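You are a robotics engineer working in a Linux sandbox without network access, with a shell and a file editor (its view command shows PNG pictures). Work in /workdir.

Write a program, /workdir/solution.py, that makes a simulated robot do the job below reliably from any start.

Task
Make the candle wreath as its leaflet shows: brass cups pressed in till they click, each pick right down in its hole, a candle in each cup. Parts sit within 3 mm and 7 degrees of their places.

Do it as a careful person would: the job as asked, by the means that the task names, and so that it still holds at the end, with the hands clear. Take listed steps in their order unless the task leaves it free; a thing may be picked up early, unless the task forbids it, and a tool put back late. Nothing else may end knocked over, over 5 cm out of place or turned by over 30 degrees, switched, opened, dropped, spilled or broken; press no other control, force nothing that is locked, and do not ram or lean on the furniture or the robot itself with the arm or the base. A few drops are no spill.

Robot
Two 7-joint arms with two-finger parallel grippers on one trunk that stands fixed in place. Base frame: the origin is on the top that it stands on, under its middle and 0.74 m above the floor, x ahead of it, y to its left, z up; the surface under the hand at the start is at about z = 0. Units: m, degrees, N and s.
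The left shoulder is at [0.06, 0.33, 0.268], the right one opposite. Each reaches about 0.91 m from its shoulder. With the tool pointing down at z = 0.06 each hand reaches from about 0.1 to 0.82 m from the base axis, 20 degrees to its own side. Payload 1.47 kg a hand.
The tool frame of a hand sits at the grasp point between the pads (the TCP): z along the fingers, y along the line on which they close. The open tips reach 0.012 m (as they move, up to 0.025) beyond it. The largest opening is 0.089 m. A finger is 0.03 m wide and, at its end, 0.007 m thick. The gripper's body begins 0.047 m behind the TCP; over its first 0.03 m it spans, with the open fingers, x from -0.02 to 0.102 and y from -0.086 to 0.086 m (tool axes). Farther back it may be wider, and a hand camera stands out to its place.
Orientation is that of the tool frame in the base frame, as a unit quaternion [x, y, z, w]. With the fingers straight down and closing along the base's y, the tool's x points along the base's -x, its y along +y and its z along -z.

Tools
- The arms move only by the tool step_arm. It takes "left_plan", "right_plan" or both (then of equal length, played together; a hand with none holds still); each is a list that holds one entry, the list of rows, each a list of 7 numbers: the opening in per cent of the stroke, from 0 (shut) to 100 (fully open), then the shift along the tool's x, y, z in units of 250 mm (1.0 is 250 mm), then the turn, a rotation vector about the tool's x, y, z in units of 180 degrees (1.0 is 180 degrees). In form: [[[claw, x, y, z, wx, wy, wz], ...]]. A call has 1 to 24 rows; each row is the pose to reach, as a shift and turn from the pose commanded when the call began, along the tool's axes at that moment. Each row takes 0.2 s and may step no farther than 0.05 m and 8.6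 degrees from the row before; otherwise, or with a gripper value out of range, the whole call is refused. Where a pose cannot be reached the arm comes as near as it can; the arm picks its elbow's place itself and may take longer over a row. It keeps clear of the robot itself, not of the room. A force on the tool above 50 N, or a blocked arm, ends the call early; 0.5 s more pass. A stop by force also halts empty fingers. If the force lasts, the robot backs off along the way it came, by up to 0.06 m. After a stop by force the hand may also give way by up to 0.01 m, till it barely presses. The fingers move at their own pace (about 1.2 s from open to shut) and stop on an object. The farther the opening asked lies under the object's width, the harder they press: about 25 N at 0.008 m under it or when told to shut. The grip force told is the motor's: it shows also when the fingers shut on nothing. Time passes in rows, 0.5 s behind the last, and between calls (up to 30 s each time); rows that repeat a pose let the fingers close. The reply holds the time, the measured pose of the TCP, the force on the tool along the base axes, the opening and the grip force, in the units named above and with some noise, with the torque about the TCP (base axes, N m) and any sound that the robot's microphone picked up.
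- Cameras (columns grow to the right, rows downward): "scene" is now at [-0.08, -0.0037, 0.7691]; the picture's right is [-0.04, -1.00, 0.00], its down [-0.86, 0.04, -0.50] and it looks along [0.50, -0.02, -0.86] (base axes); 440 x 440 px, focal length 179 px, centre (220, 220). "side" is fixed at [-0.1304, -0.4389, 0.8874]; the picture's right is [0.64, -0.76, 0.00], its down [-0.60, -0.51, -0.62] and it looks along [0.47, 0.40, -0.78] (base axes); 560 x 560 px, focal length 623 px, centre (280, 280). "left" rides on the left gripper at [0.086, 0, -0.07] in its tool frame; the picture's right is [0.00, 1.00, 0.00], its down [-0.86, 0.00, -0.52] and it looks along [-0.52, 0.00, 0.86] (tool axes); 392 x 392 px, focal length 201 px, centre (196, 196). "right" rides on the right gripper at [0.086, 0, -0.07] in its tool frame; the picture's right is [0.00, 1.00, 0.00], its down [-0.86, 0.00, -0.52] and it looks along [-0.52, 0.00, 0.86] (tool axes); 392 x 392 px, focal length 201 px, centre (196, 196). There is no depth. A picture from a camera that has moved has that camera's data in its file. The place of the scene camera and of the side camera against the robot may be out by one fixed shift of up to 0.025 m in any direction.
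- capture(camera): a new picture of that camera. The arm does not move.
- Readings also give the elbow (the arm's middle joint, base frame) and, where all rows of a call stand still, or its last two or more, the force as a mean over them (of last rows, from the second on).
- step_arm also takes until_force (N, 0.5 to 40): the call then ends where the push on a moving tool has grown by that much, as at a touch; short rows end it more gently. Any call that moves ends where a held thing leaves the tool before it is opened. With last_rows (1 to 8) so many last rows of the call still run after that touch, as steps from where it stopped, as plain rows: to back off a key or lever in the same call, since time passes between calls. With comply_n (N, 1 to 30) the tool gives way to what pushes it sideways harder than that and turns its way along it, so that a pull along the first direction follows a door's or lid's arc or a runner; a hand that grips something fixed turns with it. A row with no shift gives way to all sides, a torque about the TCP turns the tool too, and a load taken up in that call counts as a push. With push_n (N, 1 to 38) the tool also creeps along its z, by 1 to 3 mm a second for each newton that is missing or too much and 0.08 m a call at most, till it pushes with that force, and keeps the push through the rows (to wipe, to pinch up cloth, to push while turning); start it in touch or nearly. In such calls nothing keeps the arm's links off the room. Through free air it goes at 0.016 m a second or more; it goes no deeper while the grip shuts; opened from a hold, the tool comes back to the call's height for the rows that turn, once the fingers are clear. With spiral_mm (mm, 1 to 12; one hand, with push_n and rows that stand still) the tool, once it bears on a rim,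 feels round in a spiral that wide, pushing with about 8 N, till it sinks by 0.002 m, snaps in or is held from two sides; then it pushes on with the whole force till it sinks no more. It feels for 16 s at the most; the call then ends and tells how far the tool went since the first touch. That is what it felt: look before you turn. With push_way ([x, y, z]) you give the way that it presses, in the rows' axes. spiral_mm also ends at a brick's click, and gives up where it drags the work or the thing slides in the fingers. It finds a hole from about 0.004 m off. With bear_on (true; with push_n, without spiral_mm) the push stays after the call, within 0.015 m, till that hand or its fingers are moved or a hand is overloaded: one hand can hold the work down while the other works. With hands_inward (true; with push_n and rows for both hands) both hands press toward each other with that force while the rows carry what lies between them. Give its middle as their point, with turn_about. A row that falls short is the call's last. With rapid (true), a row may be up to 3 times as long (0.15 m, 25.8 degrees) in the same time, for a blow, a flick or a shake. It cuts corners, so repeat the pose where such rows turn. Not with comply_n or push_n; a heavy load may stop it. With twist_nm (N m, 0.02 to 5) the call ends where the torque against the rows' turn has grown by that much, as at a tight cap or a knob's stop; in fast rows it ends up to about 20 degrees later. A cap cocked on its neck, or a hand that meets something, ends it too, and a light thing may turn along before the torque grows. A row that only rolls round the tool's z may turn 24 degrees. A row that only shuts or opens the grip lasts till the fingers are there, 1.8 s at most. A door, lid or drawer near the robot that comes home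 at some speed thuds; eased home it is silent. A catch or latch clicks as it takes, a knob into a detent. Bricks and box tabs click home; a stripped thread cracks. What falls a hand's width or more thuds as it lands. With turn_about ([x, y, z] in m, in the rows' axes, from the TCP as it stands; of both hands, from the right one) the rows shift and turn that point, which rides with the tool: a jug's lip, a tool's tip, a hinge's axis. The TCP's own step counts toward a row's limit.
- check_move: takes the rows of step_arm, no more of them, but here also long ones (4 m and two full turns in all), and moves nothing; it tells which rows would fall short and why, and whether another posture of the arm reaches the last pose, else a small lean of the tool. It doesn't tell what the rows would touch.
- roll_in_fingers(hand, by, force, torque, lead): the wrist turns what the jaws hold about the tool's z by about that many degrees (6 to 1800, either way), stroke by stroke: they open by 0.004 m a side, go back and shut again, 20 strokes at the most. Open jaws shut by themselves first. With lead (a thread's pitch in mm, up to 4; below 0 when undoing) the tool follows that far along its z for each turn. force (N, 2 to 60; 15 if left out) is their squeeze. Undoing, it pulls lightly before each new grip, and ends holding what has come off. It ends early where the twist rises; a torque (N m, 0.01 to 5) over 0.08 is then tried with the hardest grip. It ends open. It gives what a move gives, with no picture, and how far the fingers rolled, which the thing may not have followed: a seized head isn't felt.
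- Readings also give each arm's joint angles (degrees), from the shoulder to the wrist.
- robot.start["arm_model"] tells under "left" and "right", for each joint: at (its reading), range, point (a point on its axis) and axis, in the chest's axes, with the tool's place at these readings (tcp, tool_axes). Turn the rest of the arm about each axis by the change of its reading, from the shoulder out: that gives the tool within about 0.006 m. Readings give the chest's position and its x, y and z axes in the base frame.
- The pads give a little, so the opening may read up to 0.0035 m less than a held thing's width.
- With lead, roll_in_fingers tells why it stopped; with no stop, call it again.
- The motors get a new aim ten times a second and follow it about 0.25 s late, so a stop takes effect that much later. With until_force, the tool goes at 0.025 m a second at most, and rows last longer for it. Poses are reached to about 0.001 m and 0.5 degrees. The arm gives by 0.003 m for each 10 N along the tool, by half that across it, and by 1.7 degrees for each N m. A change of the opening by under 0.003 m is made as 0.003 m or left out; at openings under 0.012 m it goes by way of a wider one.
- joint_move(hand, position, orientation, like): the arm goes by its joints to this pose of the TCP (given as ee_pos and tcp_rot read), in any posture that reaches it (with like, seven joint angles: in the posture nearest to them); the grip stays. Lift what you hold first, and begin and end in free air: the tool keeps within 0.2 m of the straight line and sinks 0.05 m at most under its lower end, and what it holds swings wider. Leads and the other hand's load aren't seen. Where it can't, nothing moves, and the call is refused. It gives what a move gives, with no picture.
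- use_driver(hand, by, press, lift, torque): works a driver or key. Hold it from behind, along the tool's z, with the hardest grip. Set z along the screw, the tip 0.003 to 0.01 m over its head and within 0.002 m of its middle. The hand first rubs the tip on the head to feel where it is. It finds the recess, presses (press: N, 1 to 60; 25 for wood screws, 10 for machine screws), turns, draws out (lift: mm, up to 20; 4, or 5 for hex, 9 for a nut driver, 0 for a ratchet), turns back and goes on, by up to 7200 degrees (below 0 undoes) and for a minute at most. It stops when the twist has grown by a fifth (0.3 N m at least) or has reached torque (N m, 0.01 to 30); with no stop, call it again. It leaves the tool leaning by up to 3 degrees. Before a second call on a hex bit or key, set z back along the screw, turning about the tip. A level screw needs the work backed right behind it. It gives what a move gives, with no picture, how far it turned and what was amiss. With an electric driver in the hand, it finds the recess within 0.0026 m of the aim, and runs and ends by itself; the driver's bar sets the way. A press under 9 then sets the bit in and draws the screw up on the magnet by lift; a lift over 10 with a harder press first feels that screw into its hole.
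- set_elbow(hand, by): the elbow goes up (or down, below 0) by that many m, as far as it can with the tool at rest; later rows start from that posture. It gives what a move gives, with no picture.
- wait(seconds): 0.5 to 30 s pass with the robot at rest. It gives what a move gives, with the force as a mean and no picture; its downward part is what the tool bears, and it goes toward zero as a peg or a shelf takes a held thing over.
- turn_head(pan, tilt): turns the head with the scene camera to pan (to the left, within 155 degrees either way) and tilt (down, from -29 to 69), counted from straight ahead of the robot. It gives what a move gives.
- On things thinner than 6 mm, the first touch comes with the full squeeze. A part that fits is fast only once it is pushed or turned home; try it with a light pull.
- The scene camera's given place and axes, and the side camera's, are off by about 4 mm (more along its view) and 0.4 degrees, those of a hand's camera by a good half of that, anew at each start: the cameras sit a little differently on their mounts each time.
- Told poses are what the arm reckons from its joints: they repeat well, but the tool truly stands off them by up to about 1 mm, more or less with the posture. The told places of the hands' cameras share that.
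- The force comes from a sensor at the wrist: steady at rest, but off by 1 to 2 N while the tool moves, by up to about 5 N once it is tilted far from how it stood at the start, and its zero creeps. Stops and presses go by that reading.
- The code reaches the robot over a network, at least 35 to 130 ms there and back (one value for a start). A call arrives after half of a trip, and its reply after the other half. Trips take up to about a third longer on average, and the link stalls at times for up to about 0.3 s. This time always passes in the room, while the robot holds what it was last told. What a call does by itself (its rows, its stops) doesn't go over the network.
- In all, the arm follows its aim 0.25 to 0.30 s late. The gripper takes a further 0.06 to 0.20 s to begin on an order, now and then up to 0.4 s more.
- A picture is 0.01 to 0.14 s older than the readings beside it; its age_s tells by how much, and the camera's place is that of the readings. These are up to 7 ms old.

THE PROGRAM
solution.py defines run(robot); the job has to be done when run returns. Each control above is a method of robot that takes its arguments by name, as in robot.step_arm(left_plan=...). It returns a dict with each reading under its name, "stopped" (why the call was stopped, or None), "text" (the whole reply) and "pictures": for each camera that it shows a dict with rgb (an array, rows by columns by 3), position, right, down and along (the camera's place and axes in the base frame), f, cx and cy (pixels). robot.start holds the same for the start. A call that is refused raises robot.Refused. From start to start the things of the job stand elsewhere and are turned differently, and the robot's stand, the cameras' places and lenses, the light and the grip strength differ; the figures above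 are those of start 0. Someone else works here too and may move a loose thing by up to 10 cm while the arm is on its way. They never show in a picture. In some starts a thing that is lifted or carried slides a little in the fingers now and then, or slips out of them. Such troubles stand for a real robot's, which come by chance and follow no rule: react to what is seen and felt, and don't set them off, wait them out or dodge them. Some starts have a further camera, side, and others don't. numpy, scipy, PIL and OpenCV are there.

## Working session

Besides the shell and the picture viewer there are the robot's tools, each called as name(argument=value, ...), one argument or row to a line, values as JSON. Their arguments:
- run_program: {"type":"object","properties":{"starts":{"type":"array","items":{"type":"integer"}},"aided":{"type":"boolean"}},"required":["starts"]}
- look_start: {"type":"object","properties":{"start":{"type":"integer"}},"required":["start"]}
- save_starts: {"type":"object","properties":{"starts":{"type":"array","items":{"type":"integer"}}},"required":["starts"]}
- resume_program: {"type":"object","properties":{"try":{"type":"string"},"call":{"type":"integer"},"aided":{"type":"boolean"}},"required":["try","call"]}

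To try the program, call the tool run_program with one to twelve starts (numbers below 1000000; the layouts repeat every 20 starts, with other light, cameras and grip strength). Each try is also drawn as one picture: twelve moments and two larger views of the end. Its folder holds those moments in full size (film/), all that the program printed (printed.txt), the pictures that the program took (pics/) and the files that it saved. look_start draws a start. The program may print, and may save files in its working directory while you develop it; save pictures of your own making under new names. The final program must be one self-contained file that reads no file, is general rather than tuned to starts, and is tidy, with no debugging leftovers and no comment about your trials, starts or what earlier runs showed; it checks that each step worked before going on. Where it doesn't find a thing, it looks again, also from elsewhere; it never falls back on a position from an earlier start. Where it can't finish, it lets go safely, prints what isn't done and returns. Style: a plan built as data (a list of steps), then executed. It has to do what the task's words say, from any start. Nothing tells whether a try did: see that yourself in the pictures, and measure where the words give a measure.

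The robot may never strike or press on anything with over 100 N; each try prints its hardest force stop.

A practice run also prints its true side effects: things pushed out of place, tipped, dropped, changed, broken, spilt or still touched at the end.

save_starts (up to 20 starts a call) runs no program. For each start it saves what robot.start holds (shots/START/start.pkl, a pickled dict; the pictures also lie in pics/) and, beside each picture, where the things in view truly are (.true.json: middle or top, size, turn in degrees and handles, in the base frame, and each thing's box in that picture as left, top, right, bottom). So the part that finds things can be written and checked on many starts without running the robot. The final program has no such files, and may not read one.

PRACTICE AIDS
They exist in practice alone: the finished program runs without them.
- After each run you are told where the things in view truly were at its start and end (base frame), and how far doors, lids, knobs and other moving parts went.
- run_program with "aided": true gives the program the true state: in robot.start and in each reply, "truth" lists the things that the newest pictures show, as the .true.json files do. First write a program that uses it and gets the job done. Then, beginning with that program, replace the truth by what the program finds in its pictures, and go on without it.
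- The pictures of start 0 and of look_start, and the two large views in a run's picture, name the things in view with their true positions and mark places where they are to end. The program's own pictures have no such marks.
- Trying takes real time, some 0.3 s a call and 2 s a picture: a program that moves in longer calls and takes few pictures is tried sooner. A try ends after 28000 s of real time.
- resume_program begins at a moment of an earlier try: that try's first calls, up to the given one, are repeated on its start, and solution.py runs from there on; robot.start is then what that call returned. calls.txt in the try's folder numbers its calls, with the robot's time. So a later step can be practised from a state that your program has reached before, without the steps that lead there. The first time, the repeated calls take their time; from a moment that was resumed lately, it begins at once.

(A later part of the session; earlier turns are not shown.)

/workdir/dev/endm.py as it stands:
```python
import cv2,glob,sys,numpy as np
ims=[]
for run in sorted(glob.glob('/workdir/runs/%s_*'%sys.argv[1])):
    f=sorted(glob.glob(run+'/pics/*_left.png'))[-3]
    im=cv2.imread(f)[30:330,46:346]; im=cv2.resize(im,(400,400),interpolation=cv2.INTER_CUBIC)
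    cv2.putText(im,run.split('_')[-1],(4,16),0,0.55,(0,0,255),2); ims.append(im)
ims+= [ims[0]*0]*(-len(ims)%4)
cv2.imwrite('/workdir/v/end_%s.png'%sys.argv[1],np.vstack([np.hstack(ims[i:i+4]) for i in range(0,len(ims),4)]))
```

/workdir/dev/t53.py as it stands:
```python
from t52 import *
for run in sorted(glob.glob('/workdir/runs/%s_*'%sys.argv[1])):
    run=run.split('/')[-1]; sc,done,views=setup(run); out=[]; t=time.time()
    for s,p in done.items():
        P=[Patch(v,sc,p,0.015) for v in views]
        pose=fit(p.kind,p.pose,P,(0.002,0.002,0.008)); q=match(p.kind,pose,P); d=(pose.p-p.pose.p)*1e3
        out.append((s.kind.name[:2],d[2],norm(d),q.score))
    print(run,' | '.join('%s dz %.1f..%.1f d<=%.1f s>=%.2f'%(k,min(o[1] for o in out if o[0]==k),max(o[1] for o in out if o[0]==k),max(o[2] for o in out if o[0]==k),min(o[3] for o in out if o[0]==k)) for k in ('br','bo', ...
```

```bash
cd /workdir; sed -n 520,1000p solution.py
```

```text
    """Where patches of this colour lie that the scene doesn't explain, the largest first."""
    mask = cv2.morphologyEx(np.uint8(patch.odds(colour) > 0.4), cv2.MORPH_OPEN, np.ones((2, 2)))
    mask = cv2.morphologyEx(mask, cv2.MORPH_CLOSE, np.ones((3, 3)))
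    count, labels = cv2.connectedComponents(mask)
    eye, found = patch.view.camera.p, []
    for n in range(1, count):
        ray = patch.view.rays(patch.pixels[labels == n].mean(0))
        depth = scene.cast(eye, ray[None], [])[1][0] + 0.016 / min(ray[2], -0.1)
        area = (labels == n).sum() * (patch.stride * depth / patch.view.focal) ** 2
        if 0.00025 < area < 0.008 and depth < 0.55:
            found.append((area, eye + ray * depth))
    return [point for _, point in sorted(found, key=lambda blob: -blob[0])]


def ring_template(yaw, pitch):
    """The ring as seen from above, in log colours."""
    span = np.arange(-0.15, 0.15 + pitch / 2, pitch)
    grid = np.stack(np.broadcast_arrays(span[:, None], span, RING_TOP), -1) @ turn("z", yaw)
    radius = norm(grid[..., :2])
    names = np.where((radius > RING_INNER) & (radius < RING_OUTER), "white", "wood")
    for centre, mark in zip(HOLES, MARKS):
        for disc in mark.pieces:
            names[norm(grid - centre) < disc.profile[0, 1]] = disc.colour
    image = np.zeros(grid.shape, np.float32)
    for name, (((red, blue, green), _), *_) in SHADES.items():
        image[names == name] = (green + red, green, green + blue)
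    return cv2.GaussianBlur(image, (0, 0), 0.8)


def find_ring(view, near, reach, yaws, pitch=0.003):
    """How well the ring matches in the view at best, and its pose there."""
    span = np.arange(-reach - 0.15, reach + 0.15, pitch)
    grid = np.stack(np.broadcast_arrays(near[0] + span[:, None], near[1] + span, RING_TOP), -1)
    image, best = np.log(view.sample(grid) + 10), (-1, None)
    for yaw in yaws:
        template = ring_template(yaw, pitch)
        scores = cv2.matchTemplate(image, template, cv2.TM_CCOEFF_NORMED)
        row, column = np.array(np.unravel_index(scores.argmax(), scores.shape)) + len(template) // 2
        if scores.max() > best[0]:
            best = scores.max(), Pose(grid[row, column] * (1, 1, 0), turn("z", yaw))
    return best


def find_holes(view, scene, seated, spread=0.004):
    """The holes that show by their marks, or by the parts seated in them, and where they are."""
    found = {}
    for hole, mark in enumerate(MARKS):
        part = seated.get(hole) or Part(mark, Pose(scene.ring.out(HOLES[hole])))
        patches = [Patch(view, scene, part, margin=spread)]
        pose = fit(part.kind, part.pose, patches, (spread, spread, 0), blurs=(2.5, 1.2))
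        quality = match(part.kind, pose, patches)
        if quality.score > 0.6 and quality.seen > 0.4:
            found[hole] = pose.p
    return list(found), np.reshape(list(found.values()), (-1, 3))


def refit_ring(view, scene, seated, hole):
    """The ring's pose as the view shows it, truest at this hole; None if too little of it shows."""
    holes, points = find_holes(view, scene, seated)
    if len(holes) < 3:
        return None
    spreads = 0.0003 + 0.008 * norm(HOLES[holes] - HOLES[hole])[:, None]

    def moved(x):
        return scene.ring @ Pose((x[0], x[1], 0), twist(UP * x[2]))

    def residuals(x):
        return np.append((moved(x).out(HOLES[holes]) - points)[:, :2] / spreads, x[2] / 0.03)

    return moved(least_squares(residuals, np.zeros(3), loss="soft_l1", x_scale=0.01).x)


def calibrate(views, ring):
    """From views of the ring: the camera's mounting error, its white, and the ring's pose."""
    rings = [find_ring(view, ring.p, 0.045, ring.yaw + np.arange(-4, 5, 2), 0.0015)[1] for view in views]
    blank = HOLES[:, None] * np.array([(1.17, 1.17, 1), (0.83, 0.83, 1)])
    white = np.median([view.sample(pose.out(blank)) for view, pose in zip(views, rings)], (0, 1, 2))
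    sightings = []
    for view, pose in zip(views, rings):
        view.white = white
        holes, points = find_holes(view, Scene(pose), {}, 0.005)
        sightings.append((HOLES[holes], view.project(points)))

    def residuals(x):
        pose, errors = Pose((x[0], x[1], 0), twist(UP * x[2])), [x[3:6] / 0.005, x[6:] / 0.008]
        for view, (holes, pixels) in zip(views, sightings):
            view.correct(x[3:])
            errors.append((view.project(pose.out(holes)) - pixels).ravel())
        return np.concatenate(errors)

    start = [*rings[0].p[:2], np.radians(ring.yaw), 0, 0, 0, 0, 0, 0]
    x = least_squares(residuals, start, loss="soft_l1", f_scale=0.3, x_scale=0.01).x
    errors = np.abs(residuals(x)[6:])
    if len(errors) < 40 or np.median(errors) > 0.5:
        return None
    return x[3:], white, Pose((x[0], x[1], 0), twist(UP * x[2]))


# ---------------------------------------------------------------------------------- the arms

STROKE = 0.0888
CAMERA, SIGHT = np.array([0.086, 0, -0.07]), np.array([-0.518, 0, 0.855])  # in the tool's frame
# A finger from its tip back: (how far back the section ends, its thickness).
FINGER = [(0.019, 0.007), (0.036, 0.013), (0.05, 0.025), (0.075, 0.05)]


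def fingertip(opening):
    """How far the fingertips reach past the TCP; they swing on an arc."""
    return np.sqrt(0.055 ** 2 - (opening / 2 - 0.0089) ** 2) - 0.03


def finger_corners(opening, margin=0.0):
    """Two corners of each box that the fingers are made of, in the tool's frame."""
    tip, starts = fingertip(opening), [0] + [end for end, _ in FINGER]
    return [((-0.015 - margin, side * (opening / 2 - margin / 2), tip - end),
             (0.015 + margin, side * (opening / 2 + thickness + margin), tip - start + margin))
            for side in (1, -1) for start, (end, thickness) in zip(starts, FINGER)]


def hand_boxes(tool, opening):
    """What the hand hides from its own camera."""
    corners = finger_corners(opening, 0.001) + [((-0.03, -0.1, -0.08), (0.024, 0.1, -0.042))]
    return [Box(tool, low, high) for low, high in corners]


def finger_balls(opening):
    """Points on the fingers, as balls (x, y, z, radius) in the tool's frame."""
    backs = [(0, 0), (0, 0.007), (0.009, 0), (0.009, 0.007), (0.019, 0), (0.019, 0.013),
             (0.028, 0.013), (0.036, 0), (0.036, 0.022), (0.048, 0.03)]
    return np.array([(x, side * (opening / 2 + out), fingertip(opening) - back, 0)
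                     for side in (1, -1) for back, out in backs for x in (-0.015, -0.005, 0.005, 0.015)])


# The gripper's body, its camera and the wrist, each with a few millimetres to spare.
HAND_BALLS = np.array(
    [(0, y, -0.066, 0.027) for y in (-0.062, -0.031, 0, 0.031, 0.062)]
    + [(0.088, 0, -0.078, 0.036), (0.062, 0, -0.115, 0.032), (-0.048, 0, -0.125, 0.04),
       (0, 0.025, -0.105, 0.045), (0, -0.025, -0.105, 0.045)]
    + [(0, 0, z, 0.056) for z in (-0.15, -0.19, -0.23, -0.27)])


def placed(balls, pose):
    return np.column_stack([pose.out(balls[:, :3]), balls[:, 3]])


class Setback(Exception):
    """Something didn't go as planned; the step is tried anew."""


class Arm:
    """One arm: its kinematics, its moves and its camera."""

    def __init__(self, robot, name):
        self.robot, self.name, self.side = robot, name, 1 if name == "left" else -1
        model, chest = robot.start["arm_model"][name], np.array(robot.start["chest position"])
        self.zero, self.limits = np.radians(model["at"]), np.radians(model["range"])
        self.points, self.axes = chest + model["point"], np.array(model["axis"])
        self.axes /= norm(self.axes)[:, None]
        self.end = Pose(chest + model["tcp"], Rotation.from_matrix(np.transpose(model["tool_axes"])).as_matrix())
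        self.camera_error, self.white = np.zeros(6), 200.0
        self.part = self.hold = None  # the held part, and its pose in the tool's frame
        self.heard = ""  # the last sound
        self.read(robot.start)
        self.aim, self.jaws = self.tool, STROKE

    def chain(self, joints):
        """The tool's pose at these joint angles, and each joint's place and axis."""
        link, points, axes = Pose((0, 0, 0)), [], []
        for point, axis, angle in zip(self.points, self.axes, joints - self.zero):
            points.append(link.out(point))
            axes.append(link.R @ axis)
            rotation = twist(axis * angle)
            link = link @ Pose(point - rotation @ point, rotation)
        return link @ self.end, np.array(points), np.array(axes)

    def solve(self, pose):
        """Joint angles with the elbow up that reach the pose well within all limits, or None."""
        wrist = pose.out((0, 0, -0.27)) - self.points[0]
        bearing, yaw = np.arctan2(wrist[1], wrist[0]), np.arctan2(-pose.R[0, 1], pose.R[1, 1])
        roll = self.side * (yaw - bearing) % (2 * np.pi) - np.pi
        joints = np.array([-self.side * bearing, 0, 0, 2.1, 0, 1.1, roll])
        for _ in range(40):
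            tool, points, axes = self.chain(joints)
            error = np.concatenate([pose.p - tool.p, cv2.Rodrigues(pose.R @ tool.R.T)[0][:, 0]])
            if norm(error) < 3e-4:
                inside = np.all((joints > self.limits[:, 0] + 0.12) & (joints < self.limits[:, 1] - 0.12))
                return joints if inside and joints[5] > 0.4 and joints[3] > 0.5 else None
            slopes = np.vstack([np.cross(axes, tool.p - points).T, axes.T])
            slopes[:, 2] = 0
            change = slopes.T @ np.linalg.solve(slopes @ slopes.T + 1e-5 * np.eye(6), error)
            joints = joints + change * min(1, 0.4 / np.abs(change).max())
        return None

    def balls(self, joints):
        """The tool's pose at these joint angles, and balls that enclose the arm's links."""
        tool, points, axes = self.chain(joints)
        back = axes[4] * np.sign(axes[4] @ (points[3] - points[4]))
        links = [(*points[2], 0.08), (*points[3], 0.12), (*points[4], 0.1)]
        links += [(*(points[4] + back * length), 0.07) for length in (0.08, 0.16, 0.24, 0.32)]
        return tool, np.array(links)

    def read(self, reply):
        def reading(key):
            return reply[f"{self.name}_{key}"]

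        self.tool = Pose(reading("ee_pos"), Rotation.from_quat(reading("tcp_rot")).as_matrix())
        self.joints, self.opening = np.radians(reading("joint angles")), reading("opening")
        self.heard = str(reply.get("heard") or self.heard)
        if self.part:
            self.part.pose = self.tool @ self.hold
            if self.opening < self.width - 0.006:
                raise Setback(f"the {self.part.kind.name} left the fingers")
        return reply["stopped"] if "stopped" in reply else None

    def take(self, part):
        self.part, self.hold, self.width = part, self.tool.inverse() @ part.pose, self.opening
        part.state = "held"

    def jump(self, pose, joints):
        """Go to the pose by the joints, in hops that are short enough to be taken directly."""
        hops = np.linspace(self.joints, joints, 2 + int(np.abs(joints - self.joints).max() / 2.1))
        for stop, like in [*((self.chain(hop)[0], hop) for hop in hops[1:-1]), (pose, joints)]:
            reply = self.robot.joint_move(
                hand=self.name, position=stop.p.tolist(), like=np.degrees(like).tolist(),
                orientation=Rotation.from_matrix(stop.R).as_quat().tolist())
            self.aim = stop
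            if self.finish(reply) or norm(self.tool.p - stop.p) > 0.005:
                raise Setback(f"the {self.name} arm was stopped on its way")

    def line(self, pose, step=0.012, force=None):
        """Go straight to the pose, or till the push has grown by the force. True if it stopped."""
        shift = self.aim.into(pose.p)
        rotation = Rotation.from_matrix(self.aim.R.T @ pose.R).as_rotvec()
        count = int(np.clip(np.ceil(max(norm(shift) / step, norm(rotation) / 0.08)), 1, 24))
        options = {"until_force": force} if force else {}
        reply = self.play([(shift * n / count, rotation * n / count) for n in range(1, count + 1)], **options)
        self.aim = pose
        return self.finish(reply)

    def wiggle(self, force):
        """Push straight down with this force, while the tool goes twice round a small level circle."""
        circle = [turn("z", angle) @ (0.0013, 0, 0) for angle in np.linspace(0, 720, 15)]
        moves = [(shift @ self.aim.R, np.zeros(3)) for shift in [*circle, 0 * UP, 0 * UP]]
        self.finish(self.play(moves, push_n=force, push_way=(-UP @ self.aim.R).tolist()))
        self.aim = self.aim.shifted(UP * (self.tool.p - self.aim.p))

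    def play(self, moves, **options):
        rows = [[100 * self.jaws / STROKE, *(shift / 0.25), *(rotation / np.pi)] for shift, rotation in moves]
        return self.robot.step_arm(**{f"{self.name}_plan": [np.array(rows).tolist()]}, **options)

    def finish(self, reply):
        try:
            return bool(self.read(reply))
        finally:
            if reply["stopped"]:
                self.aim = self.tool

    def set_jaws(self, opening):
        if abs(opening - self.jaws) > 0.001:
            self.jaws = opening
            self.line(self.aim)

    def let_go(self, opening):
        self.part.state, self.part = "loose", None
        self.set_jaws(opening)

    def look(self):
        picture = self.robot.capture(camera=self.name)["pictures"][self.name]
        return View(picture, self.camera_error, self.white, hand_boxes(self.tool, self.opening))


# ---------------------------------------------------------------------------------- planning

Grasp = namedtuple("Grasp", "tool width opening cost")
HOVER = 0.075  # how far the hand stands back before it takes or seats a part
MAX_LEAN, MAX_SKEW = 58, 42  # of the tool from plumb, and from the axis of a part to be seated
# Free places on the table, on the ring's left, where a part can be laid to be taken anew.
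SPOTS = [(0.0, 0.49), (0.08, 0.49), (-0.08, 0.49), (0.24, 0.38), (0.2, 0.47), (-0.22, 0.14)]


class Planner:
    """Finds poses and ways that keep an arm clear of the scene and of the other arm."""

    def __init__(self, scene, arms):
        self.scene, self.arms = scene, arms
        self.failed = []  # tool poses in which a grasp went wrong
        self.unhandy = []  # parts as they lay when they had to be laid anew

    def room(self, arm, balls, without=()):
        """The least clearance of the balls, over their last but one axis."""
        other = self.arms[1 - self.arms.index(arm)]
        tool, links = other.balls(other.joints)
        theirs = np.vstack([links, placed(np.vstack([HAND_BALLS, (0, 0, -0.02, 0.07)]), tool)])
        gaps = self.scene.clearance(balls, without)
        large = balls[..., 3] > 0
        apart = norm(balls[large][:, None, :3] - theirs[:, :3]) - theirs[:, 3] - balls[large][:, 3:]
        gaps[large] = np.minimum(gaps[large], apart.min(-1))
        return gaps.min(-1)

    def posture_room(self, arm, joints, opening, without=(), load=None):
        """The clearance of the whole arm, with the points of its load, in each of these postures."""
        hand = np.vstack([HAND_BALLS, finger_balls(opening)])
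        if load is not None:
            hand = np.vstack([hand, np.column_stack([load, np.zeros(len(load))])])
        balls = [np.vstack([links, placed(hand, tool)]) for tool, links in map(arm.balls, joints)]
        return self.room(arm, np.array(balls), without)

    def reaches(self, arm, poses, opening, margin, without=()):
        joints = []
        for pose in poses:
            joints.append(arm.solve(pose))
            if joints[-1] is None or np.abs(joints[-1] - joints[0]).max() > 1:
                return False
        return self.posture_room(arm, joints, opening, without).min() > margin

    def route(self, arm, goal):
        """The lowest clear way to the goal, or else the least tight one, as (pose, joints) pairs."""
        load = arm.tool.into(arm.part.points[::3]) if arm.part else None
        top, home, ways = max(arm.tool.p[2], goal.p[2]), self.home(arm), [[]]
        for height in (top, top + 0.03, top + 0.07, top + 0.14):
            over = [pose.shifted(UP * (height - pose.p[2])) for pose in (arm.tool, goal)]
            ways += [over[:1], over[1:], over]
        back = arm.tool.shifted(-arm.tool.z * 0.04)
        ways += [[over[0], home], [home], [over[0], home, over[1]], [back], [back, home], [home, over[1]]]
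        least, best = -0.005, None
        for way in ways:
            way = [pose for pose in way if min(norm(pose.p - arm.tool.p), norm(pose.p - goal.p)) > 0.004]
            joints = [arm.joints] + [arm.solve(pose) for pose in [*way, goal]]
            if any(angles is None for angles in joints):
                continue
            legs = [np.linspace(a, b, 3 + int(np.abs(b - a).max() / 0.05)) for a, b in zip(joints, joints[1:])]
            rooms = [self.posture_room(arm, leg, arm.opening, load=load) for leg in legs]
            stops, tightest = list(zip([*way, goal], joints[1:])), np.concatenate(rooms)[1:].min()
            if all(room.min() > min(0.015, room[0] - 0.002, room[-1] - 0.002) for room in rooms) \
                    and all(room[-1] > 0.01 for room in rooms[:-1]):
                return stops
            if tightest > least:
                least, best = tightest, stops
        if not best:
            raise Setback(f"no clear way for the {arm.name} arm")
        return best

    def home(self, arm):
        bench = self.scene.bench
        return bench @ Pose((0, arm.side * 0.38, 0.27), turn("z", arm.side * 180) @ DOWN)

    def viewpoint(self, arm, target, distance, yaw):
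        """A pose, no nearer than the distance, in which the camera is aimed at the target."""
        axes = turn("z", yaw) @ DOWN
        for extra in (0, 0.03, 0.07, 0.12):
            pose = Pose(target - axes @ (CAMERA + SIGHT * (distance + extra)), axes)
            if self.reaches(arm, [pose], STROKE, 0.02):
                return pose
        return None

    def viewpoints(self, arm, target, distance, count=3):
        """Poses, if any, that show the target from well separated sides, as the wrist passes them."""
        options = []
        for yaw in range(0, 360, 24):
            pose = self.viewpoint(arm, target, distance, yaw)
            if pose:
                eye = pose.out(CAMERA)
                way = (target - eye) / norm(target - eye)
                hidden = self.scene.cast(eye, way[None], self.scene.parts)[1][0] < norm(target - eye) - 0.01
                options.append((pose, way, hidden + 4 * norm(target - eye)))
        if len(options) < count:
            return []
        best = max(itertools.combinations(options, count), key=lambda group: min(
            norm(a[1] - b[1]) for a, b in itertools.combinations(group, 2)) - sum(o[2] for o in group) / 3)
        poses = sorted((option[0] for option in best), key=lambda pose: arm.solve(pose)[6])
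        return poses[::-1] if arm.joints[6] > 0 else poses

    def grasps(self, arm, part, to_seat, without=()):
        """Clear grasps of the part, best first: to seat it, or to lay it down in its handiest way."""
        kind, axis, without = part.kind, part.pose.z, [part, *without]
        manners = [(4 * n + 250 * (grip.depths[0] - depth) + 600 * max(FIRM - depth, 0) + 125 * abs(slide)
                    + tight, grip, depth, slide, 0.004 if tight else 0.008)
                   for n, grip in enumerate(kind.grips) for depth in grip.depths for tight in (0, 1.5)
                   for slide in (0, -0.005, 0.005, -0.009, 0.009) if not to_seat or n == 0 and depth >= FIRM]
        frames, options = [aimed(np.degrees(np.arctan2(axis[1], axis[0])), 90 - angle_between(axis, UP))], []
        if kind in BALL_PICKS and not to_seat:
            frames.append(np.eye(3))  # a ball can be held with its stem any way round
        skews = range(-MAX_SKEW, MAX_SKEW + 1, 6) if to_seat else range(-174, 181, 6)
        for frame, skew, roll in itertools.product(frames, skews, range(0, 360, 12)):
            axes = frame @ twist(UP * np.radians(roll)) @ twist((0, np.radians(skew), 0)) @ DOWN
            lean, skew = angle_between(-axes[:, 2], UP), angle_between(-axes[:, 2], axis)
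            if lean < MAX_LEAN + 0.5:
                uplift = 0.3 * axes[:, 0] @ axis  # on this side, the camera rises as the part is righted
                cost = skew / 15 if to_seat else ((skew + kind.rests[0] - 90) / 40) ** 2 - uplift
                cost += (lean / 40) ** 2 + 3 * abs(axes[2, 1]) + 3 * abs(axes[:, 1] @ axis)
                cost += 0.05 * np.abs(axes[:, 0] - arm.tool.R[:, 0]).sum()
                cost += 3 * sum(norm(pose.p - part.centre) < 0.04 and abs(pose.R[:, 1] @ axes[:, 1]) > 0.93
                                and pose.z @ axes[:, 2] > 0.97 for pose in self.failed)
                options += [(cost + extra, axes, *manner) for extra, *manner in manners]
        options.sort(key=lambda option: option[0])
        judged = set()
        for start in range(0, len(options), 200):
            batch = [self.grasp_from(part, *option) for option in options[start:start + 200]
                     if id(option[1]) not in judged]
            for grasp in self.clear_grasps(arm, part, batch, without):
                if id(grasp.tool.R) not in judged:
                    judged.add(id(grasp.tool.R))
                    way = [grasp.tool.shifted(-grasp.tool.z * back) for back in (0, HOVER / 2, HOVER)]
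                    if self.reaches(arm, [*way, grasp.tool.shifted(UP * HOVER)], grasp.opening, 0.001, without):
                        yield grasp

    @staticmethod
    def grasp_from(part, cost, axes, grip, depth, slide, play):
        centre = part.pose.out(UP * grip.height) + axes @ (slide, 0, depth - fingertip(grip.width))
        return Grasp(Pose(centre, axes), grip.width, grip.width + 2 * play, cost)

    def clear_grasps(self, arm, part, grasps, without):
        """Those of the grasps in which the hand touches nothing but the place it means to hold."""
        points, fingers = part.points, {}
        for size in {grasp[1:3] for grasp in grasps}:
            fingers[size] = np.vstack([finger_balls(opening) for opening in size])

        def pinches(grasp):
            x, y, z = grasp.tool.into(points).T
            between = (abs(x) < 0.0175) & (z < fingertip(grasp.width) + 0.002)
            return np.any(between & (abs(y) > grasp.width / 2 + 0.0005))

        grasps = [grasp for grasp in grasps if not pinches(grasp)]
        if not grasps:
            return []
        gaps = self.scene.clearance(np.array([placed(fingers[g[1:3]], g.tool) for g in grasps]), without).min(-1)
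        grasps = [grasp for grasp, gap in zip(grasps, gaps) if gap > (grasp.opening - grasp.width) / 4 - 0.0005]
        if not grasps:
            return []
        body = np.array([placed(HAND_BALLS, grasp.tool) for grasp in grasps])
        gaps = np.minimum(self.room(arm, body, without), (part.distance(body[..., :3]) - body[..., 3]).min(-1))
        return itertools.compress(grasps, gaps > 0.002)

    def putting(self, arm, part, hold, target, width):
        """The tool's pose that puts the part, held like this, in the target pose, or None."""
        poses = [target @ Pose((0, 0, 0), turn("z", roll)) @ hold.inverse() for roll in np.arange(0, 360, 7.5)]
        poses = [pose for pose in poses if angle_between(-pose.z, UP) < MAX_LEAN + 0.5]
        if not poses:
            return None
        hand = np.vstack([HAND_BALLS, finger_balls(width), finger_balls(width + 0.009)])
        rooms = self.room(arm, np.array([placed(hand, pose) for pose in poses]), [part])
        costs = [-min(room, 0.008) / 0.002 + 3 * abs(pose.R[2, 1]) + 0.1 * norm(pose.R[:, 0] - arm.tool.R[:, 0])
                 for pose, room in zip(poses, rooms)]
        for n in np.argsort(costs):
            way = [poses[n].shifted(way * HOVER) for way in (0 * UP, UP, -poses[n].z)]
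            if rooms[n] > 0.001 and self.reaches(arm, way, width + 0.009, 0.001, [part]):
                return poses[n]
        return None

    def laying(self, arm, part, hold, width):
        """The tool's pose that lays the part on the free table, well placed to be taken anew, or None."""
        others = [other.centre for other in self.scene.parts if other is not part]
        elevations = [*part.kind.rests, 40, 0, 65, -25, -50, -75]
        for elevation, (x, y) in itertools.product(elevations, SPOTS):
            spot, options = self.scene.bench.out((x, arm.side * y, 0)), []
            if any(norm((centre - spot)[:2]) < 0.062 for centre in others):
                continue
            for azimuth in range(0, 360, 30 if elevation < 90 else 360):
                lying = Part(part.kind, Pose(spot, aimed(azimuth, elevation)))
                lying.pose.p += (spot - lying.centre) * (1, 1, 0) - UP * lying.points[:, 2].min()
                if any(old.kind is part.kind and norm(old.centre - lying.centre) < 0.02
                       and angle_between(old.pose.z, lying.pose.z) < 20 for old in self.unhandy):
                    continue
                tool = self.putting(arm, part, hold, lying.pose, width)
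                again = tool and next(self.grasps(arm, lying, elevation >= 0, [part]), None)
                if again:
                    options.append((again.cost + (angle_between(-tool.z, UP) / 50) ** 2, tool))
            if options:
                return min(options, key=lambda option: option[0])[1]
        return None

    def grasp_to_seat(self, arm, part, seat):
        tried = []
        for grasp in self.grasps(arm, part, True):
            hold = grasp.tool.inverse() @ part.pose
            if all(norm(hold.p - other.p) > 0.0005 for other in tried):
                tried.append(hold)
                if self.putting(arm, part, hold, seat, grasp.width):
                    return grasp
        return None
```

```bash
cd /workdir; sed -n 1000,1482p solution.py
```

```text
    def grasp_to_lay(self, arm, part):
        """The best grasp to lay the part down with. One that leaves it pointing down counts for less."""
        options = [(np.inf, None)]
        for grasp in itertools.islice(self.grasps(arm, part, False), 6):
            if any(cost <= grasp.cost for cost, _ in options):
                break
            hold = grasp.tool.inverse() @ part.pose
            if tool := self.laying(arm, part, hold, grasp.width):
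                options.append((grasp.cost + 2 * ((tool @ hold).z[2] < -0.1), grasp))
        return min(options, key=lambda option: option[0])[1]


# ---------------------------------------------------------------------------------- the job

# Where the camera on the ring's left is aimed to see the ring, as (x, y, distance, yaw) ...
RING_VIEWS = [(0, 0.03, 0.23, 270), (0.02, 0, 0.23, 180), (0, -0.04, 0.29, 100), (-0.02, 0, 0.23, 35)]
# ... and to see the rest of that half of the table.
LOOKOUTS = [(0, 0.27, 0.3, 90), (0, 0.36, 0.3, 270), (0, 0.05, 0.3, 180), (-0.16, 0.12, 0.32, 150),
            (0.12, 0.42, 0.32, 30), (-0.12, 0.5, 0.32, 180), (0, 0.1, 0.27, 270), (0.02, 0.1, 0.27, 40),
            (0, 0.25, 0.27, 180), (-0.25, 0.2, 0.36, 180), (0.2, 0.3, 0.34, 60)]
# Where a part is set down, one after the other, to feel for its hole.
PECKS = sorted((0.0034 * np.array([a + b / 2, 0.866 * b, 0]) for a in range(-2, 3) for b in range(-2, 3)
                if abs(a + b) < 3), key=lambda peck: (round(norm(peck) / 0.0034), np.arctan2(*peck[:2])))
TRIES = 12  # for each step


class Job:
    def __init__(self, robot):
        self.robot, self.arms = robot, [Arm(robot, "left"), Arm(robot, "right")]
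        self.scene = self.planner = None
        self.done = {}  # the part of each finished step
        self.in_work = None  # the part that is being dealt with, till that has gone well
        self.troubles = []  # where the parts lay that setbacks came with

    # Moving

    def travel(self, arm, goal):
        if norm(arm.tool.p - goal.p) > 0.008 or np.abs(arm.tool.R - goal.R).max() > 0.1:
            for pose, joints in self.planner.route(arm, goal):
                arm.jump(pose, joints)

    def park(self, arm):
        self.travel(arm, self.planner.home(arm))

    def arm_for(self, point):
        """The arm on this point's side, with the other one out of its way."""
        arm, other = self.arms if self.scene.bench.into(point)[1] > 0 else self.arms[::-1]
        self.park(other)
        return arm

    def look_at(self, arm, x, y, distance, yaw):
        target = self.scene.bench.out((x, arm.side * y, 0.03))
        for change in (0, 20, -20, 45, -45):
            pose = self.planner.viewpoint(arm, target, distance, arm.side * (yaw + change))
            if pose:
                self.travel(arm, pose)
                return arm.look()
        return None

    def ring_views(self, arm, extra):
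        views = [self.look_at(arm, x, y, distance + extra, yaw) for x, y, distance, yaw in RING_VIEWS]
        return [view for view in views if view]

    # Finding the ring and the parts

    def pictures_of_table(self):
        """The first pictures, and then new ones with the hands and the head turned about."""
        yield self.robot.start["pictures"].values()
        for angle in (35, -70):
            for arm in self.arms:
                arm.line(Pose(arm.aim.p + UP * 0.03, turn("z", arm.side * angle) @ arm.aim.R), force=10)
            if "head pan, tilt" in self.robot.start:
                self.robot.turn_head(pan=np.sign(angle) * 20.0, tilt=60.0)
            yield [self.robot.capture(camera=name)["pictures"][name] for name in self.robot.start["pictures"]]

    def find_bench(self):
        for pictures in self.pictures_of_table():
            found = [find_ring(View(picture), (0.4, 0), 0.35, range(-45, 46, 5)) for picture in pictures]
            score, bench = max(found, key=lambda sighting: sighting[0])
            if score > 0.4:
                return bench
        raise Setback("the ring isn't to be seen")

    def survey(self):
        self.scene = Scene(self.find_bench())
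        self.planner = Planner(self.scene, self.arms)
        self.scene.parts = self.racked_parts()  # to keep clear of, till the racks have been seen
        for arm in self.arms:
            self.park(arm)
        rings = []
        for arm in self.arms:
            views, result = [], None
            for extra in (0, 0.04):
                if not result:
                    views += self.ring_views(arm, extra)
                    result = calibrate(views, self.scene.ring)
            if not result:
                raise Setback(f"the {arm.name} camera can't make out the ring's marks")
            arm.camera_error, arm.white, ring = result
            rings.append(ring)
            self.park(arm)
        yaw = np.mean([ring.yaw for ring in rings])
        self.scene = self.planner.scene = Scene(Pose(np.mean([ring.p for ring in rings], 0), turn("z", yaw)))
        self.scene.parts = self.racked_parts()
        views = {}
        for arm in self.arms:
            views[arm] = [view for lookout in LOOKOUTS[:2] if (view := self.look_at(arm, *lookout))]
            self.park(arm)
        self.scene.parts = [part for part in self.scene.parts if self.shows(part, sum(views.values(), []))]
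        for arm in self.arms[::-1]:
            self.take_stock(views[arm], [])
        self.search(self.scene.bench.p)

    def racked_parts(self):
        return [Part(kind, Pose(self.scene.bench.out((x, side * y, z))), "racked")
                for side in (1, -1) for kind, (x, y, z) in RACK]

    def shows(self, part, views):
        """Whether the part stands in its pose in the near views that have a say."""
        near = [view for view in views if norm(view.camera.p - part.centre) < 0.45]
        matches = [match(part.kind, part.pose, [Patch(view, self.scene, part)]) for view in near]
        scores = [quality.score for quality in matches if quality.seen > 0.4]
        return bool(scores) and np.mean(scores) > 0.55

    def missing(self):
        return [kind for kind in KINDS if sum(part.kind is kind for part in self.scene.parts)
                < sum(step.kind is kind for step in PLAN)]

    def search(self, near):
        """Look over the table, the nearest places first, till no part is missing."""
        lookouts = sorted(itertools.product(self.arms, LOOKOUTS), key=lambda pair: norm(
            self.scene.bench.out((pair[1][0], pair[0].side * pair[1][1], 0)) - near))
        examined = []
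        for arm, lookout in lookouts:
            if self.missing():
                self.park(self.arms[1 - self.arms.index(arm)])
                arm.set_jaws(STROKE)
                view = self.look_at(arm, *lookout)
                self.take_stock([view] if view else [], examined)

    def take_stock(self, views, examined):
        """Look closely at whatever in these views has the colour of a missing part."""
        for view in views:
            patch = Patch(view, self.scene) if self.missing() else None
            for colour in {kind.colour for kind in self.missing()}:
                for point in blobs(patch, colour, self.scene):
                    kinds = [kind for kind in self.missing() if kind.colour == colour]
                    known = [part.centre for part in self.scene.parts if part.kind.colour == colour]
                    if kinds and all(norm((point - other)[:2]) > 0.025 for other in examined + known):
                        examined.append(point)
                        self.examine(point, kinds)

    def examine(self, point, kinds):
        """Look at a point from three sides, and add the part of these kinds that lies there, if any."""
        arm = self.arm_for(point)
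        arm.set_jaws(STROKE)
        views = []
        for pose in self.planner.viewpoints(arm, point, 0.25 if CANDLE in kinds else 0.175):
            self.travel(arm, pose)
            views.append(arm.look())
        if not views:
            return None
        fits = [(kind, *fit_loose(kind, point, views, self.scene)) for kind in kinds]
        kind, pose, quality, _ = max(fits, key=lambda result: result[3])
        if quality.score < 0.6 or quality.seen < 0.5:
            return None
        part = Part(kind, pose)
        sockets = [other.pose for other in self.racked_parts()] + [self.scene.seat(step) for step in PLAN]
        upright = Pose(part.centre - UP * kind.pieces[0].height)
        if any(norm(socket.p - upright.p) < 0.006 for socket in sockets) \
                and (kind in BALL_PICKS or angle_between(pose.z, UP) < 15):
            part.state, part.pose = "racked", upright
        elif kind is CANDLE:
            part.state = "loose" if quality.score > 0.9 else "unsure"
        elif kind is not CUP:
            stem = match(kind, pose, [Patch(view, self.scene, part) for view in views], "wood")
            part.state = "loose" if stem.score > 0.6 and stem.seen > 0.4 else "unsure"
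        self.scene.parts.append(part)
        return part

    # Handling a part

    def pick_up(self, arm, part, grasp):
        """Look at the part once more from just before the grasp, take it and lift it."""
        hold = grasp.tool.inverse() @ part.pose
        self.travel(arm, grasp.tool.shifted(-grasp.tool.z * HOVER))
        arm.set_jaws(grasp.opening)
        patches = [Patch(arm.look(), self.scene, part)]
        if part.state == "racked":
            pose = fit(part.kind, part.pose, patches, (0.0015, 0.0015, 0))
        else:
            pose = fit(part.kind, part.pose, patches, (0.001, 0.001, 0.0004), (1, 1, 1))
        quality = match(part.kind, pose, patches)
        self.planner.failed.append(grasp.tool)
        if quality.score < 0.5 and quality.seen > 0.3 or norm(pose.p - part.pose.p) > 0.004:
            raise Setback(f"the {part.kind.name} isn't where it was")
        if quality.score > 0.6:
            part.pose = pose
        tool = Pose(part.pose.p - grasp.tool.R @ hold.p, grasp.tool.R)
        arm.line(tool.shifted(-tool.z * 0.045))
        if arm.line(tool, 0.004, force=5):
            raise Setback(f"the fingers met something on their way to the {part.kind.name}")
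        arm.set_jaws(0)
        if not -0.005 < arm.opening - grasp.width < 0.003:
            raise Setback(f"the fingers didn't close on the {part.kind.name}")
        self.planner.failed.pop()
        lift = 0.085 if part.state == "racked" else 0.06
        arm.take(part)
        arm.hold.p[1] -= (arm.hold.out(UP * part.kind.pieces[0].height))[1] * 0.8  # the jaws centre it
        arm.line(arm.aim.shifted(UP * lift), 0.008)

    def look_in_hand(self, arm, view):
        """Bring the held part's pose in the hand up to date."""
        part, across = arm.part, arm.tool.R[:, 1]
        axes = np.column_stack([np.cross(across, UP), across, UP])
        patches = [Patch(view, self.scene, part)]
        sight = view.camera.p - part.centre
        slide = 0.004 if angle_between(sight / norm(sight), UP) > 28 else 0  # it doesn't show from above
        pose = fit(part.kind, part.pose, patches, (0.0005, 0.0004, slide), (1, 2, 0), axes)
        quality = match(part.kind, pose, patches)
        if quality.score > 0.5 and quality.seen > 0.2:
            part.pose, arm.hold = pose, arm.tool.inverse() @ pose

    def lay_down(self, arm):
        """Lay the held part on the free table, and see how it came to lie."""
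        part = arm.part
        tool = self.planner.laying(arm, part, arm.hold, arm.width)
        if not tool:
            raise Setback(f"there is no place to lay the {part.kind.name}")
        self.travel(arm, tool.shifted(UP * 0.05))
        if not arm.line(tool.shifted(UP * 0.012), 0.004, force=4):
            arm.line(tool.shifted(UP * -0.008), 0.001, force=2.5)
        arm.let_go(arm.width + 0.012)
        arm.line(arm.aim.shifted(-tool.z * HOVER), 0.008)
        self.scene.parts.remove(part)
        return self.examine(part.centre, [part.kind])

    def move_ring(self, ring):
        self.scene.ring = ring
        for step, part in self.done.items():
            part.pose = self.scene.seat(step)

    def follow_ring(self, view, hole):
        """Bring the ring's pose up to date, as it may have crept. True if the view shows it."""
        seated = {step.hole: part for step, part in self.done.items() if step.kind is not CANDLE}
        ring = refit_ring(view, self.scene, seated, hole)
        if ring:
            self.move_ring(ring)
        return bool(ring)

    def find_ring_anew(self, arm, hole):
        """Look for the ring round its last place. Gives the views that were taken."""
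        last, views = self.scene.ring, self.ring_views(arm, 0.04)
        sightings = [find_ring(view, last.p, 0.12, last.yaw + np.arange(-40, 41, 4)) for view in views]
        for ring in [last] + [ring for _, ring in sorted(sightings, key=lambda sighting: -sighting[0])]:
            self.move_ring(ring)
            if sum(self.follow_ring(view, hole) for view in views) > len(views) / 2:
                return views
        self.move_ring(last)
        raise Setback("the ring isn't to be seen")

    def line_up(self, arm, step):
        """Bring the held part over its hole, and see how both stand. Gives the tool's pose that seats it."""
        for _ in range(3):
            expected = self.scene.seat(step)
            tool = self.planner.putting(arm, arm.part, arm.hold, expected, arm.width)
            if not tool:
                raise Setback(f"there is no room to seat the {step.kind.name}")
            self.travel(arm, tool.shifted(UP * (HOVER + 0.01)))
            view = arm.look()
            self.look_in_hand(arm, view)
            if not self.follow_ring(view, step.hole):
                self.find_ring_anew(arm, step.hole)
            seat = self.scene.seat(step)
            if norm(seat.p - expected.p) < 0.005:
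                upright = Rotation.align_vectors([UP], [arm.part.pose.z])[0].as_matrix() @ arm.tool.R
                tool = Pose(seat.p - upright @ arm.hold.p, upright)
                self.travel(arm, tool.shifted(UP * (HOVER + 0.01)))
                return tool
        raise Setback("the ring doesn't stay in its place")

    def feel_in(self, arm, tool):
        """Lower the held part. Where it meets the rim, wiggle it lightly, and firmly for as long as it
        sinks; else try beside. Gives the number of places it took to get it in, or None."""
        def height():
            return (arm.tool.p - tool.p)[2]

        sink, rims = arm.part.kind.sink, []
        for peck in PECKS:
            if not arm.line(tool.shifted(peck + UP * (max(rims + [sink]) + 0.005)), force=6):
                arm.line(tool.shifted(peck - UP * 0.008), 0.0013, force=5)
            if height() > sink + 0.015:
                return None
            level = max(height(), rims[-1] if rims else sink)
            rims.append(height())
            for force in (3.5, 7, 7):
                if height() < 0.3 * sink or force > 5 and height() > level - 0.0015:
                    break
                level = height() if force > 5 else level
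                arm.wiggle(force)
            if height() < max(rims) - 0.6 * sink or len(rims) == 1 and height() < 0.65 * sink:
                return len(rims)
            if height() < rims[0] - 0.004:
                return None  # it gives way in the fingers
            arm.line(arm.aim.shifted(UP * (max(rims + [sink]) + 0.005 - height())))
        return None

    def insert(self, arm, step):
        """Put the held part in its hole, press a cup till it clicks, and let go."""
        def loose_cup():
            return step.kind is CUP and "snap" not in arm.heard

        part, arm.heard = arm.part, ""
        tool = self.line_up(arm, step)
        pecks = self.feel_in(arm, tool)
        for force in (18, 30):
            if pecks and (loose_cup() or "pop" in arm.heard):
                arm.line(arm.aim.shifted(UP * -0.016), 0.001, force=force)
        if not pecks or pecks > 1 and loose_cup():  # pecking may have tipped it in the fingers
            raise Setback(f"the {part.kind.name} didn't find its hole")
        arm.let_go(arm.width + 0.009)
        part.pose = self.scene.seat(step)
        arm.line(arm.aim.shifted(-tool.z * HOVER), 0.008)

    def is_seated(self, arm, part):
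        """A cup is home once it has clicked; any other part is looked at."""
        if part.kind is CUP:
            return "snap" in arm.heard
        patches = [Patch(arm.look(), self.scene, part)]
        pose = fit(part.kind, part.pose, patches, (0.0005, 0.0005, 0.005))
        quality = match(part.kind, pose, patches)
        return quality.score > 0.6 and (part.kind is CANDLE or abs(pose.p[2] - part.pose.p[2]) < 0.005)

    def blockers(self, part):
        """The neighbours that hem the part in, the nearest first."""
        gaps = {other: other.distance(part.centre) for other in self.scene.parts
                if other is not part and (other.kind is not CUP or other.state != "placed")}
        near = sorted((other for other in gaps if gaps[other] < 0.08), key=gaps.get)
        if near and next(self.planner.grasps(self.arm_for(part.centre), part, False, near), None):
            yield from near

    def lay_aside(self, part):
        """Lay the part on the free table; where it is hemmed in, lay a neighbour there instead."""
        for other in itertools.chain([part], self.blockers(part)):
            arm = self.arm_for(other.centre)
            grasp = self.planner.grasp_to_lay(arm, other)
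            if grasp:
                self.done = {step: seated for step, seated in self.done.items() if seated is not other}
                self.in_work = other
                self.planner.unhandy.append(Part(other.kind, other.pose))
                self.pick_up(arm, other, grasp)
                laid = self.lay_down(arm)
                self.in_work = other if not laid else None if other is part else part
                return
        raise Setback(f"there is no way to take the {part.kind.name}")

    # Carrying out the plan

    def clear_hands(self):
        """After a setback: draw the hands back, and lay down what they still hold."""
        for arm in self.arms:
            if arm.part and arm.opening < arm.width - 0.006:
                arm.part.state, arm.part = "fallen", None
            if not arm.part and arm.jaws == 0:
                arm.set_jaws(arm.opening + 0.009)
            if arm.tool.p[2] < 0.13:
                arm.line(arm.aim.shifted((UP if arm.part else -arm.tool.z) * 0.06), 0.008, force=10)
            if arm.part:
                self.lay_down(arm)

    def recover(self):
        """Free the hands, and find the part again that was last dealt with."""
        self.clear_hands()
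        part = self.in_work
        if part in self.scene.parts:
            self.scene.parts.remove(part)
            if part.state != "fallen":
                self.examine(part.centre, [part.kind])
        self.search(part.centre)
        self.in_work = None

    def next_part(self, step):
        """Any part that has strayed onto the board, and else the handiest one for this step."""
        def setbacks(part):
            return sum(norm(part.centre - point) < 0.02 for point in self.troubles)

        for part in self.scene.parts:
            on_board = np.all(np.abs(self.scene.bench.into(part.centre)[:2]) < (0.165, 0.39))
            if on_board and part.state in ("loose", "unsure") and setbacks(part) < 3:
                return part
        free = [part for part in self.scene.parts if part.kind is step.kind and part.state != "placed"]
        return min(free, key=lambda part: setbacks(part) // 2 + norm(part.centre - self.scene.seat(step).p),
                   default=None)

    def attempt(self, step):
        """Bring a part home, or else into a pose from which that can be done."""
        if self.in_work:
            self.recover()
        if not self.next_part(step):
            self.search(self.scene.bench.p)
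        self.in_work = part = self.next_part(step)
        if not part:
            raise Setback(f"no {step.kind.name} is in sight")
        self.troubles.append(part.centre)
        seat, ready = self.scene.seat(step), part.kind is step.kind and part.state != "unsure"
        if ready and part.kind is not CUP and part.state == "racked" and norm(part.pose.p - seat.p) < 0.005:
            self.tick_off(step, part)
        elif ready and (grasp := self.planner.grasp_to_seat(arm := self.arm_for(part.centre), part, seat)):
            self.pick_up(arm, part, grasp)
            self.insert(arm, step)
            if not self.is_seated(arm, part):
                raise Setback(f"the {part.kind.name} doesn't sit right")
            self.tick_off(step, part)
        else:
            self.lay_aside(part)
        self.troubles.pop()

    def tick_off(self, step, part):
        part.state, part.pose = "placed", self.scene.seat(step)
        self.done[step], self.in_work = part, None

    def execute(self, plan):
        """Work at the first open step of the plan, till none is left that can be done."""
        tries = Counter()
        while steps := [step for step in plan if step not in self.done and tries[step] < TRIES
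                        and (step.kind is not CANDLE or Step(CUP, step.hole) in self.done)]:
            tries[steps[0]] += 1
            self.guarded(self.attempt, steps[0])

    def inspect(self):
        """Look the wreath over, and open each step again whose part isn't in its place."""
        arm = self.arm_for(self.scene.bench.out((0, 0.1, 0)))
        arm.set_jaws(STROKE)
        views = self.find_ring_anew(arm, 4)
        for step, part in list(self.done.items()):
            if step.kind is not CUP:
                patches = [Patch(view, self.scene, part, 0.015) for view in views]
                pose = fit(part.kind, part.pose, patches, (0.002, 0.002, 0.008))
                if match(part.kind, pose, patches).score < 0.6 or norm(pose.p - part.pose.p) > 0.006:
                    self.scene.parts.remove(self.done.pop(step))

    def make(self, plan):
        """Carry out the plan, look the result over, and do again what isn't right."""
        for _ in range(3):
            self.execute(plan)
            if len(self.done) < len(plan):
                return
            self.inspect()
            if len(self.done) == len(plan):
                return

    def set_down(self, arm):
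        """Lower whatever the arm still holds till it touches, and let it go there."""
        if arm.part:
            arm.line(arm.aim.shifted(-UP * arm.part.points[:, 2].min()), force=3)
            arm.let_go(arm.width + 0.012)
            arm.line(arm.aim.shifted(-arm.tool.z * HOVER), force=10)

    def stand_clear(self):
        """Leave both hands empty and out of the way, as far as that can be done."""
        self.guarded(self.clear_hands)
        for action, arm in itertools.product((self.set_down, self.park), self.arms):
            self.guarded(action, arm)

    def guarded(self, action, *arguments):
        """Do the action; if it goes wrong in any way, say so. True if it went well."""
        try:
            action(*arguments)
        except Exception as trouble:
            print(f"Setback: {trouble}.")
            return False
        return True


def run(robot):
    job = Job(robot)
    if any(job.guarded(job.survey) for _ in range(3)):
        job.guarded(job.make, PLAN)
        job.stand_clear()
    for step in PLAN:
        if step not in job.done:
            print(f"Not done: the {step.kind.name} at hole {step.hole}.")
```

```bash
cd /workdir; export OMP_NUM_THREADS=1; for d in runs/023_*; do echo "== $d: snaps $(grep -c -i snap $d/calls.txt) thuds $(grep -c -i thud $d/calls.txt) pops $(grep -c -i 'pop' $d/calls.txt)"; cat $d/printed.txt; done; timeout 280 python dev/t53.py 023 | tail -14; timeout 200 python dev/endm.py 023
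```

```text
== runs/023_start102: snaps 0 thuds 0 pops 0
== runs/023_start104: snaps 0 thuds 0 pops 0
== runs/023_start106: snaps 0 thuds 0 pops 0
== runs/023_start110: snaps 0 thuds 0 pops 0
== runs/023_start113: snaps 0 thuds 0 pops 0
== runs/023_start115: snaps 0 thuds 0 pops 0
== runs/023_start116: snaps 0 thuds 0 pops 0
== runs/023_start117: snaps 0 thuds 0 pops 0
== runs/023_start121: snaps 0 thuds 0 pops 0
== runs/023_start127: snaps 0 thuds 0 pops 0
== runs/023_start128: snaps 0 thuds 0 pops 0
== runs/023_start131: snaps 0 thuds 0 pops 0
Setback: the brass cup doesn't sit right.
023_start102 br dz 1.4..2.5 d<=2.6 s>=0.86 | bo dz 0.0..0.3 d<=1.9 s>=0.94 | eu dz -0.4..0.6 d<=1.8 s>=0.90 | su dz -0.1..0.7 d<=1.2 s>=0.89 | po dz -0.1..-0.0 d<=1.3 s>=0.87 | ca dz 0.7..1.3 d<=1.8 s>=0.84
023_start104 br dz 1.0..2.2 d<=2.4 s>=0.87 | bo dz -0.6..-0.1 d<=1.5 s>=0.94 | eu dz -0.9..0.4 d<=1.9 s>=0.87 | su dz -0.3..0.5 d<=1.4 s>=0.88 | po dz -0.5..-0.3 d<=1.6 s>=0.84 | ca dz 0.6..1.3 d<=2.1 s>=0.85
023_start106 br dz 0.9..1.7 d<=2.2 s>=0.87 | bo dz -0.7..0.3 d<=2.1 s>=0.93 | eu dz -0.6..0.4 d<=1.8 s>=0.88 | su dz -0.8..-0.3 d<=2.2 s>=0.89 | po dz -0.7..-0.4 d<=2.0 s>=0.80 | ca dz 0.2..2.0 d<=2.4 s>=0.85
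023_start110 br dz 0.6..1.8 d<=2.1 s>=0.86 | bo dz -0.8..0.0 d<=1.6 s>=0.94 | eu dz -1.1..0.4 d<=2.1 s>=0.89 | su dz 0.1..0.2 d<=1.5 s>=0.89 | po dz -0.6..-0.5 d<=1.7 s>=0.86 | ca dz 0.1..1.4 d<=2.1 s>=0.85
023_start113 br dz 0.6..2.8 d<=2.8 s>=0.83 | bo dz -0.6..0.0 d<=1.3 s>=0.93 | eu dz -1.4..0.6 d<=2.0 s>=0.89 | su dz -0.1..0.3 d<=0.4 s>=0.89 | po dz -0.4..-0.2 d<=0.8 s>=0.88 | ca dz 0.2..1.4 d<=1.7 s>=0.85
023_start115 br dz 1.2..2.5 d<=2.8 s>=0.84 | bo dz -0.4..0.7 d<=1.4 s>=0.94 | eu dz -0.7..0.8 d<=1.9 s>=0.89 | su dz 0.5..0.7 d<=1.1 s>=0.89 | po dz -0.1..0.2 d<=1.2 s>=0.84 | ca dz 0.6..1.5 d<=1.7 s>=0.85
023_start116 br dz 0.8..2.5 d<=2.7 s>=0.85 | bo dz -0.9..0.2 d<=1.5 s>=0.93 | eu dz -0.8..0.7 d<=1.7 s>=0.90 | su dz -0.2..-0.2 d<=1.4 s>=0.87 | po dz -0.4..-0.2 d<=1.2 s>=0.86 | ca dz -0.1..1.2 d<=2.0 s>=0.85
023_start117 br dz 1.2..2.0 d<=2.1 s>=0.89 | bo dz -0.3..0.3 d<=1.2 s>=0.95 | eu dz -0.2..0.4 d<=1.4 s>=0.89 | su dz -0.8..0.0 d<=1.6 s>=0.87 | po dz -0.1..0.1 d<=1.2 s>=0.86 | ca dz 0.7..1.2 d<=1.5 s>=0.86
023_start121 br dz 1.0..2.3 d<=2.4 s>=0.87 | bo dz -0.5..0.1 d<=1.5 s>=0.94 | eu dz -0.9..0.5 d<=1.6 s>=0.88 | su dz 0.2..0.2 d<=0.8 s>=0.88 | po dz -0.4..0.4 d<=1.1 s>=0.85 | ca dz 0.3..1.0 d<=1.3 s>=0.86
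023_start127 br dz 0.9..2.3 d<=2.4 s>=0.85 | bo dz -0.6..0.2 d<=1.7 s>=0.94 | eu dz -1.1..0.4 d<=1.8 s>=0.89 | su dz 0.3..0.4 d<=0.8 s>=0.88 | po dz -0.6..0.2 d<=1.2 s>=0.84 | ca dz 0.9..1.1 d<=1.3 s>=0.85
023_start128 br dz 0.9..2.9 d<=3.2 s>=0.83 | bo dz -0.3..0.1 d<=1.3 s>=0.94 | eu dz -0.7..0.7 d<=1.9 s>=0.91 | su dz 0.3..0.7 d<=1.0 s>=0.88 | po dz -0.4..-0.3 d<=1.2 s>=0.85 | ca dz 0.3..1.8 d<=1.9 s>=0.85
023_start131 br dz 0.6..2.4 d<=2.9 s>=0.85 | bo dz -0.9..-0.1 d<=2.3 s>=0.91 | eu dz -0.9..0.6 d<=2.4 s>=0.89 | su dz -1.2..0.4 d<=2.3 s>=0.87 | po dz -0.8..-0.2 d<=2.0 s>=0.82 | ca dz 0.3..2.5 d<=2.7 s>=0.84
```

```bash
cd /workdir; ls runs/023_start131; head -30 runs/023_start131/calls.txt | cut -c1-250; for d in runs/022_*; do echo "== $d"; cat $d/printed.txt; done
```

```text
calls.txt
film
film.png
pics
printed.txt
solution.py
1 4.5 s joint_move
2 6.8 s joint_move
3 9.1 s joint_move
4 11.4 s joint_move
5 13.7 s joint_move
6 13.8 s capture
7 16.3 s joint_move
8 16.4 s capture
9 18.4 s joint_move
10 18.5 s capture
11 20.6 s joint_move
12 20.7 s capture
13 24.6 s joint_move
14 26.7 s joint_move
15 28.8 s joint_move
16 28.9 s capture
17 31.4 s joint_move
18 31.5 s capture
19 33.7 s joint_move
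20 33.8 s capture
21 35.8 s joint_move
22 35.9 s capture
23 39.9 s joint_move
24 41.7 s joint_move
25 41.8 s capture
26 44.0 s joint_move
27 46.1 s joint_move
28 46.1 s capture
29 48.6 s joint_move
30 50.5 s joint_move
== runs/022_start100
== runs/022_start101
== runs/022_start103
== runs/022_start105
Setback: the brass cup left the fingers.
Setback: the brass cup left the fingers.
== runs/022_start107
== runs/022_start108
Setback: the fingers met something on their way to the sunflower pick.
== runs/022_start109
== runs/022_start111
Setback: the brass cup doesn't sit right.
Setback: the brass cup doesn't sit right.
== runs/022_start112
== runs/022_start114
Setback: the fingers met something on their way to the brass cup.
== runs/022_start118
== runs/022_start119
Setback: the brass cup doesn't sit right.
```

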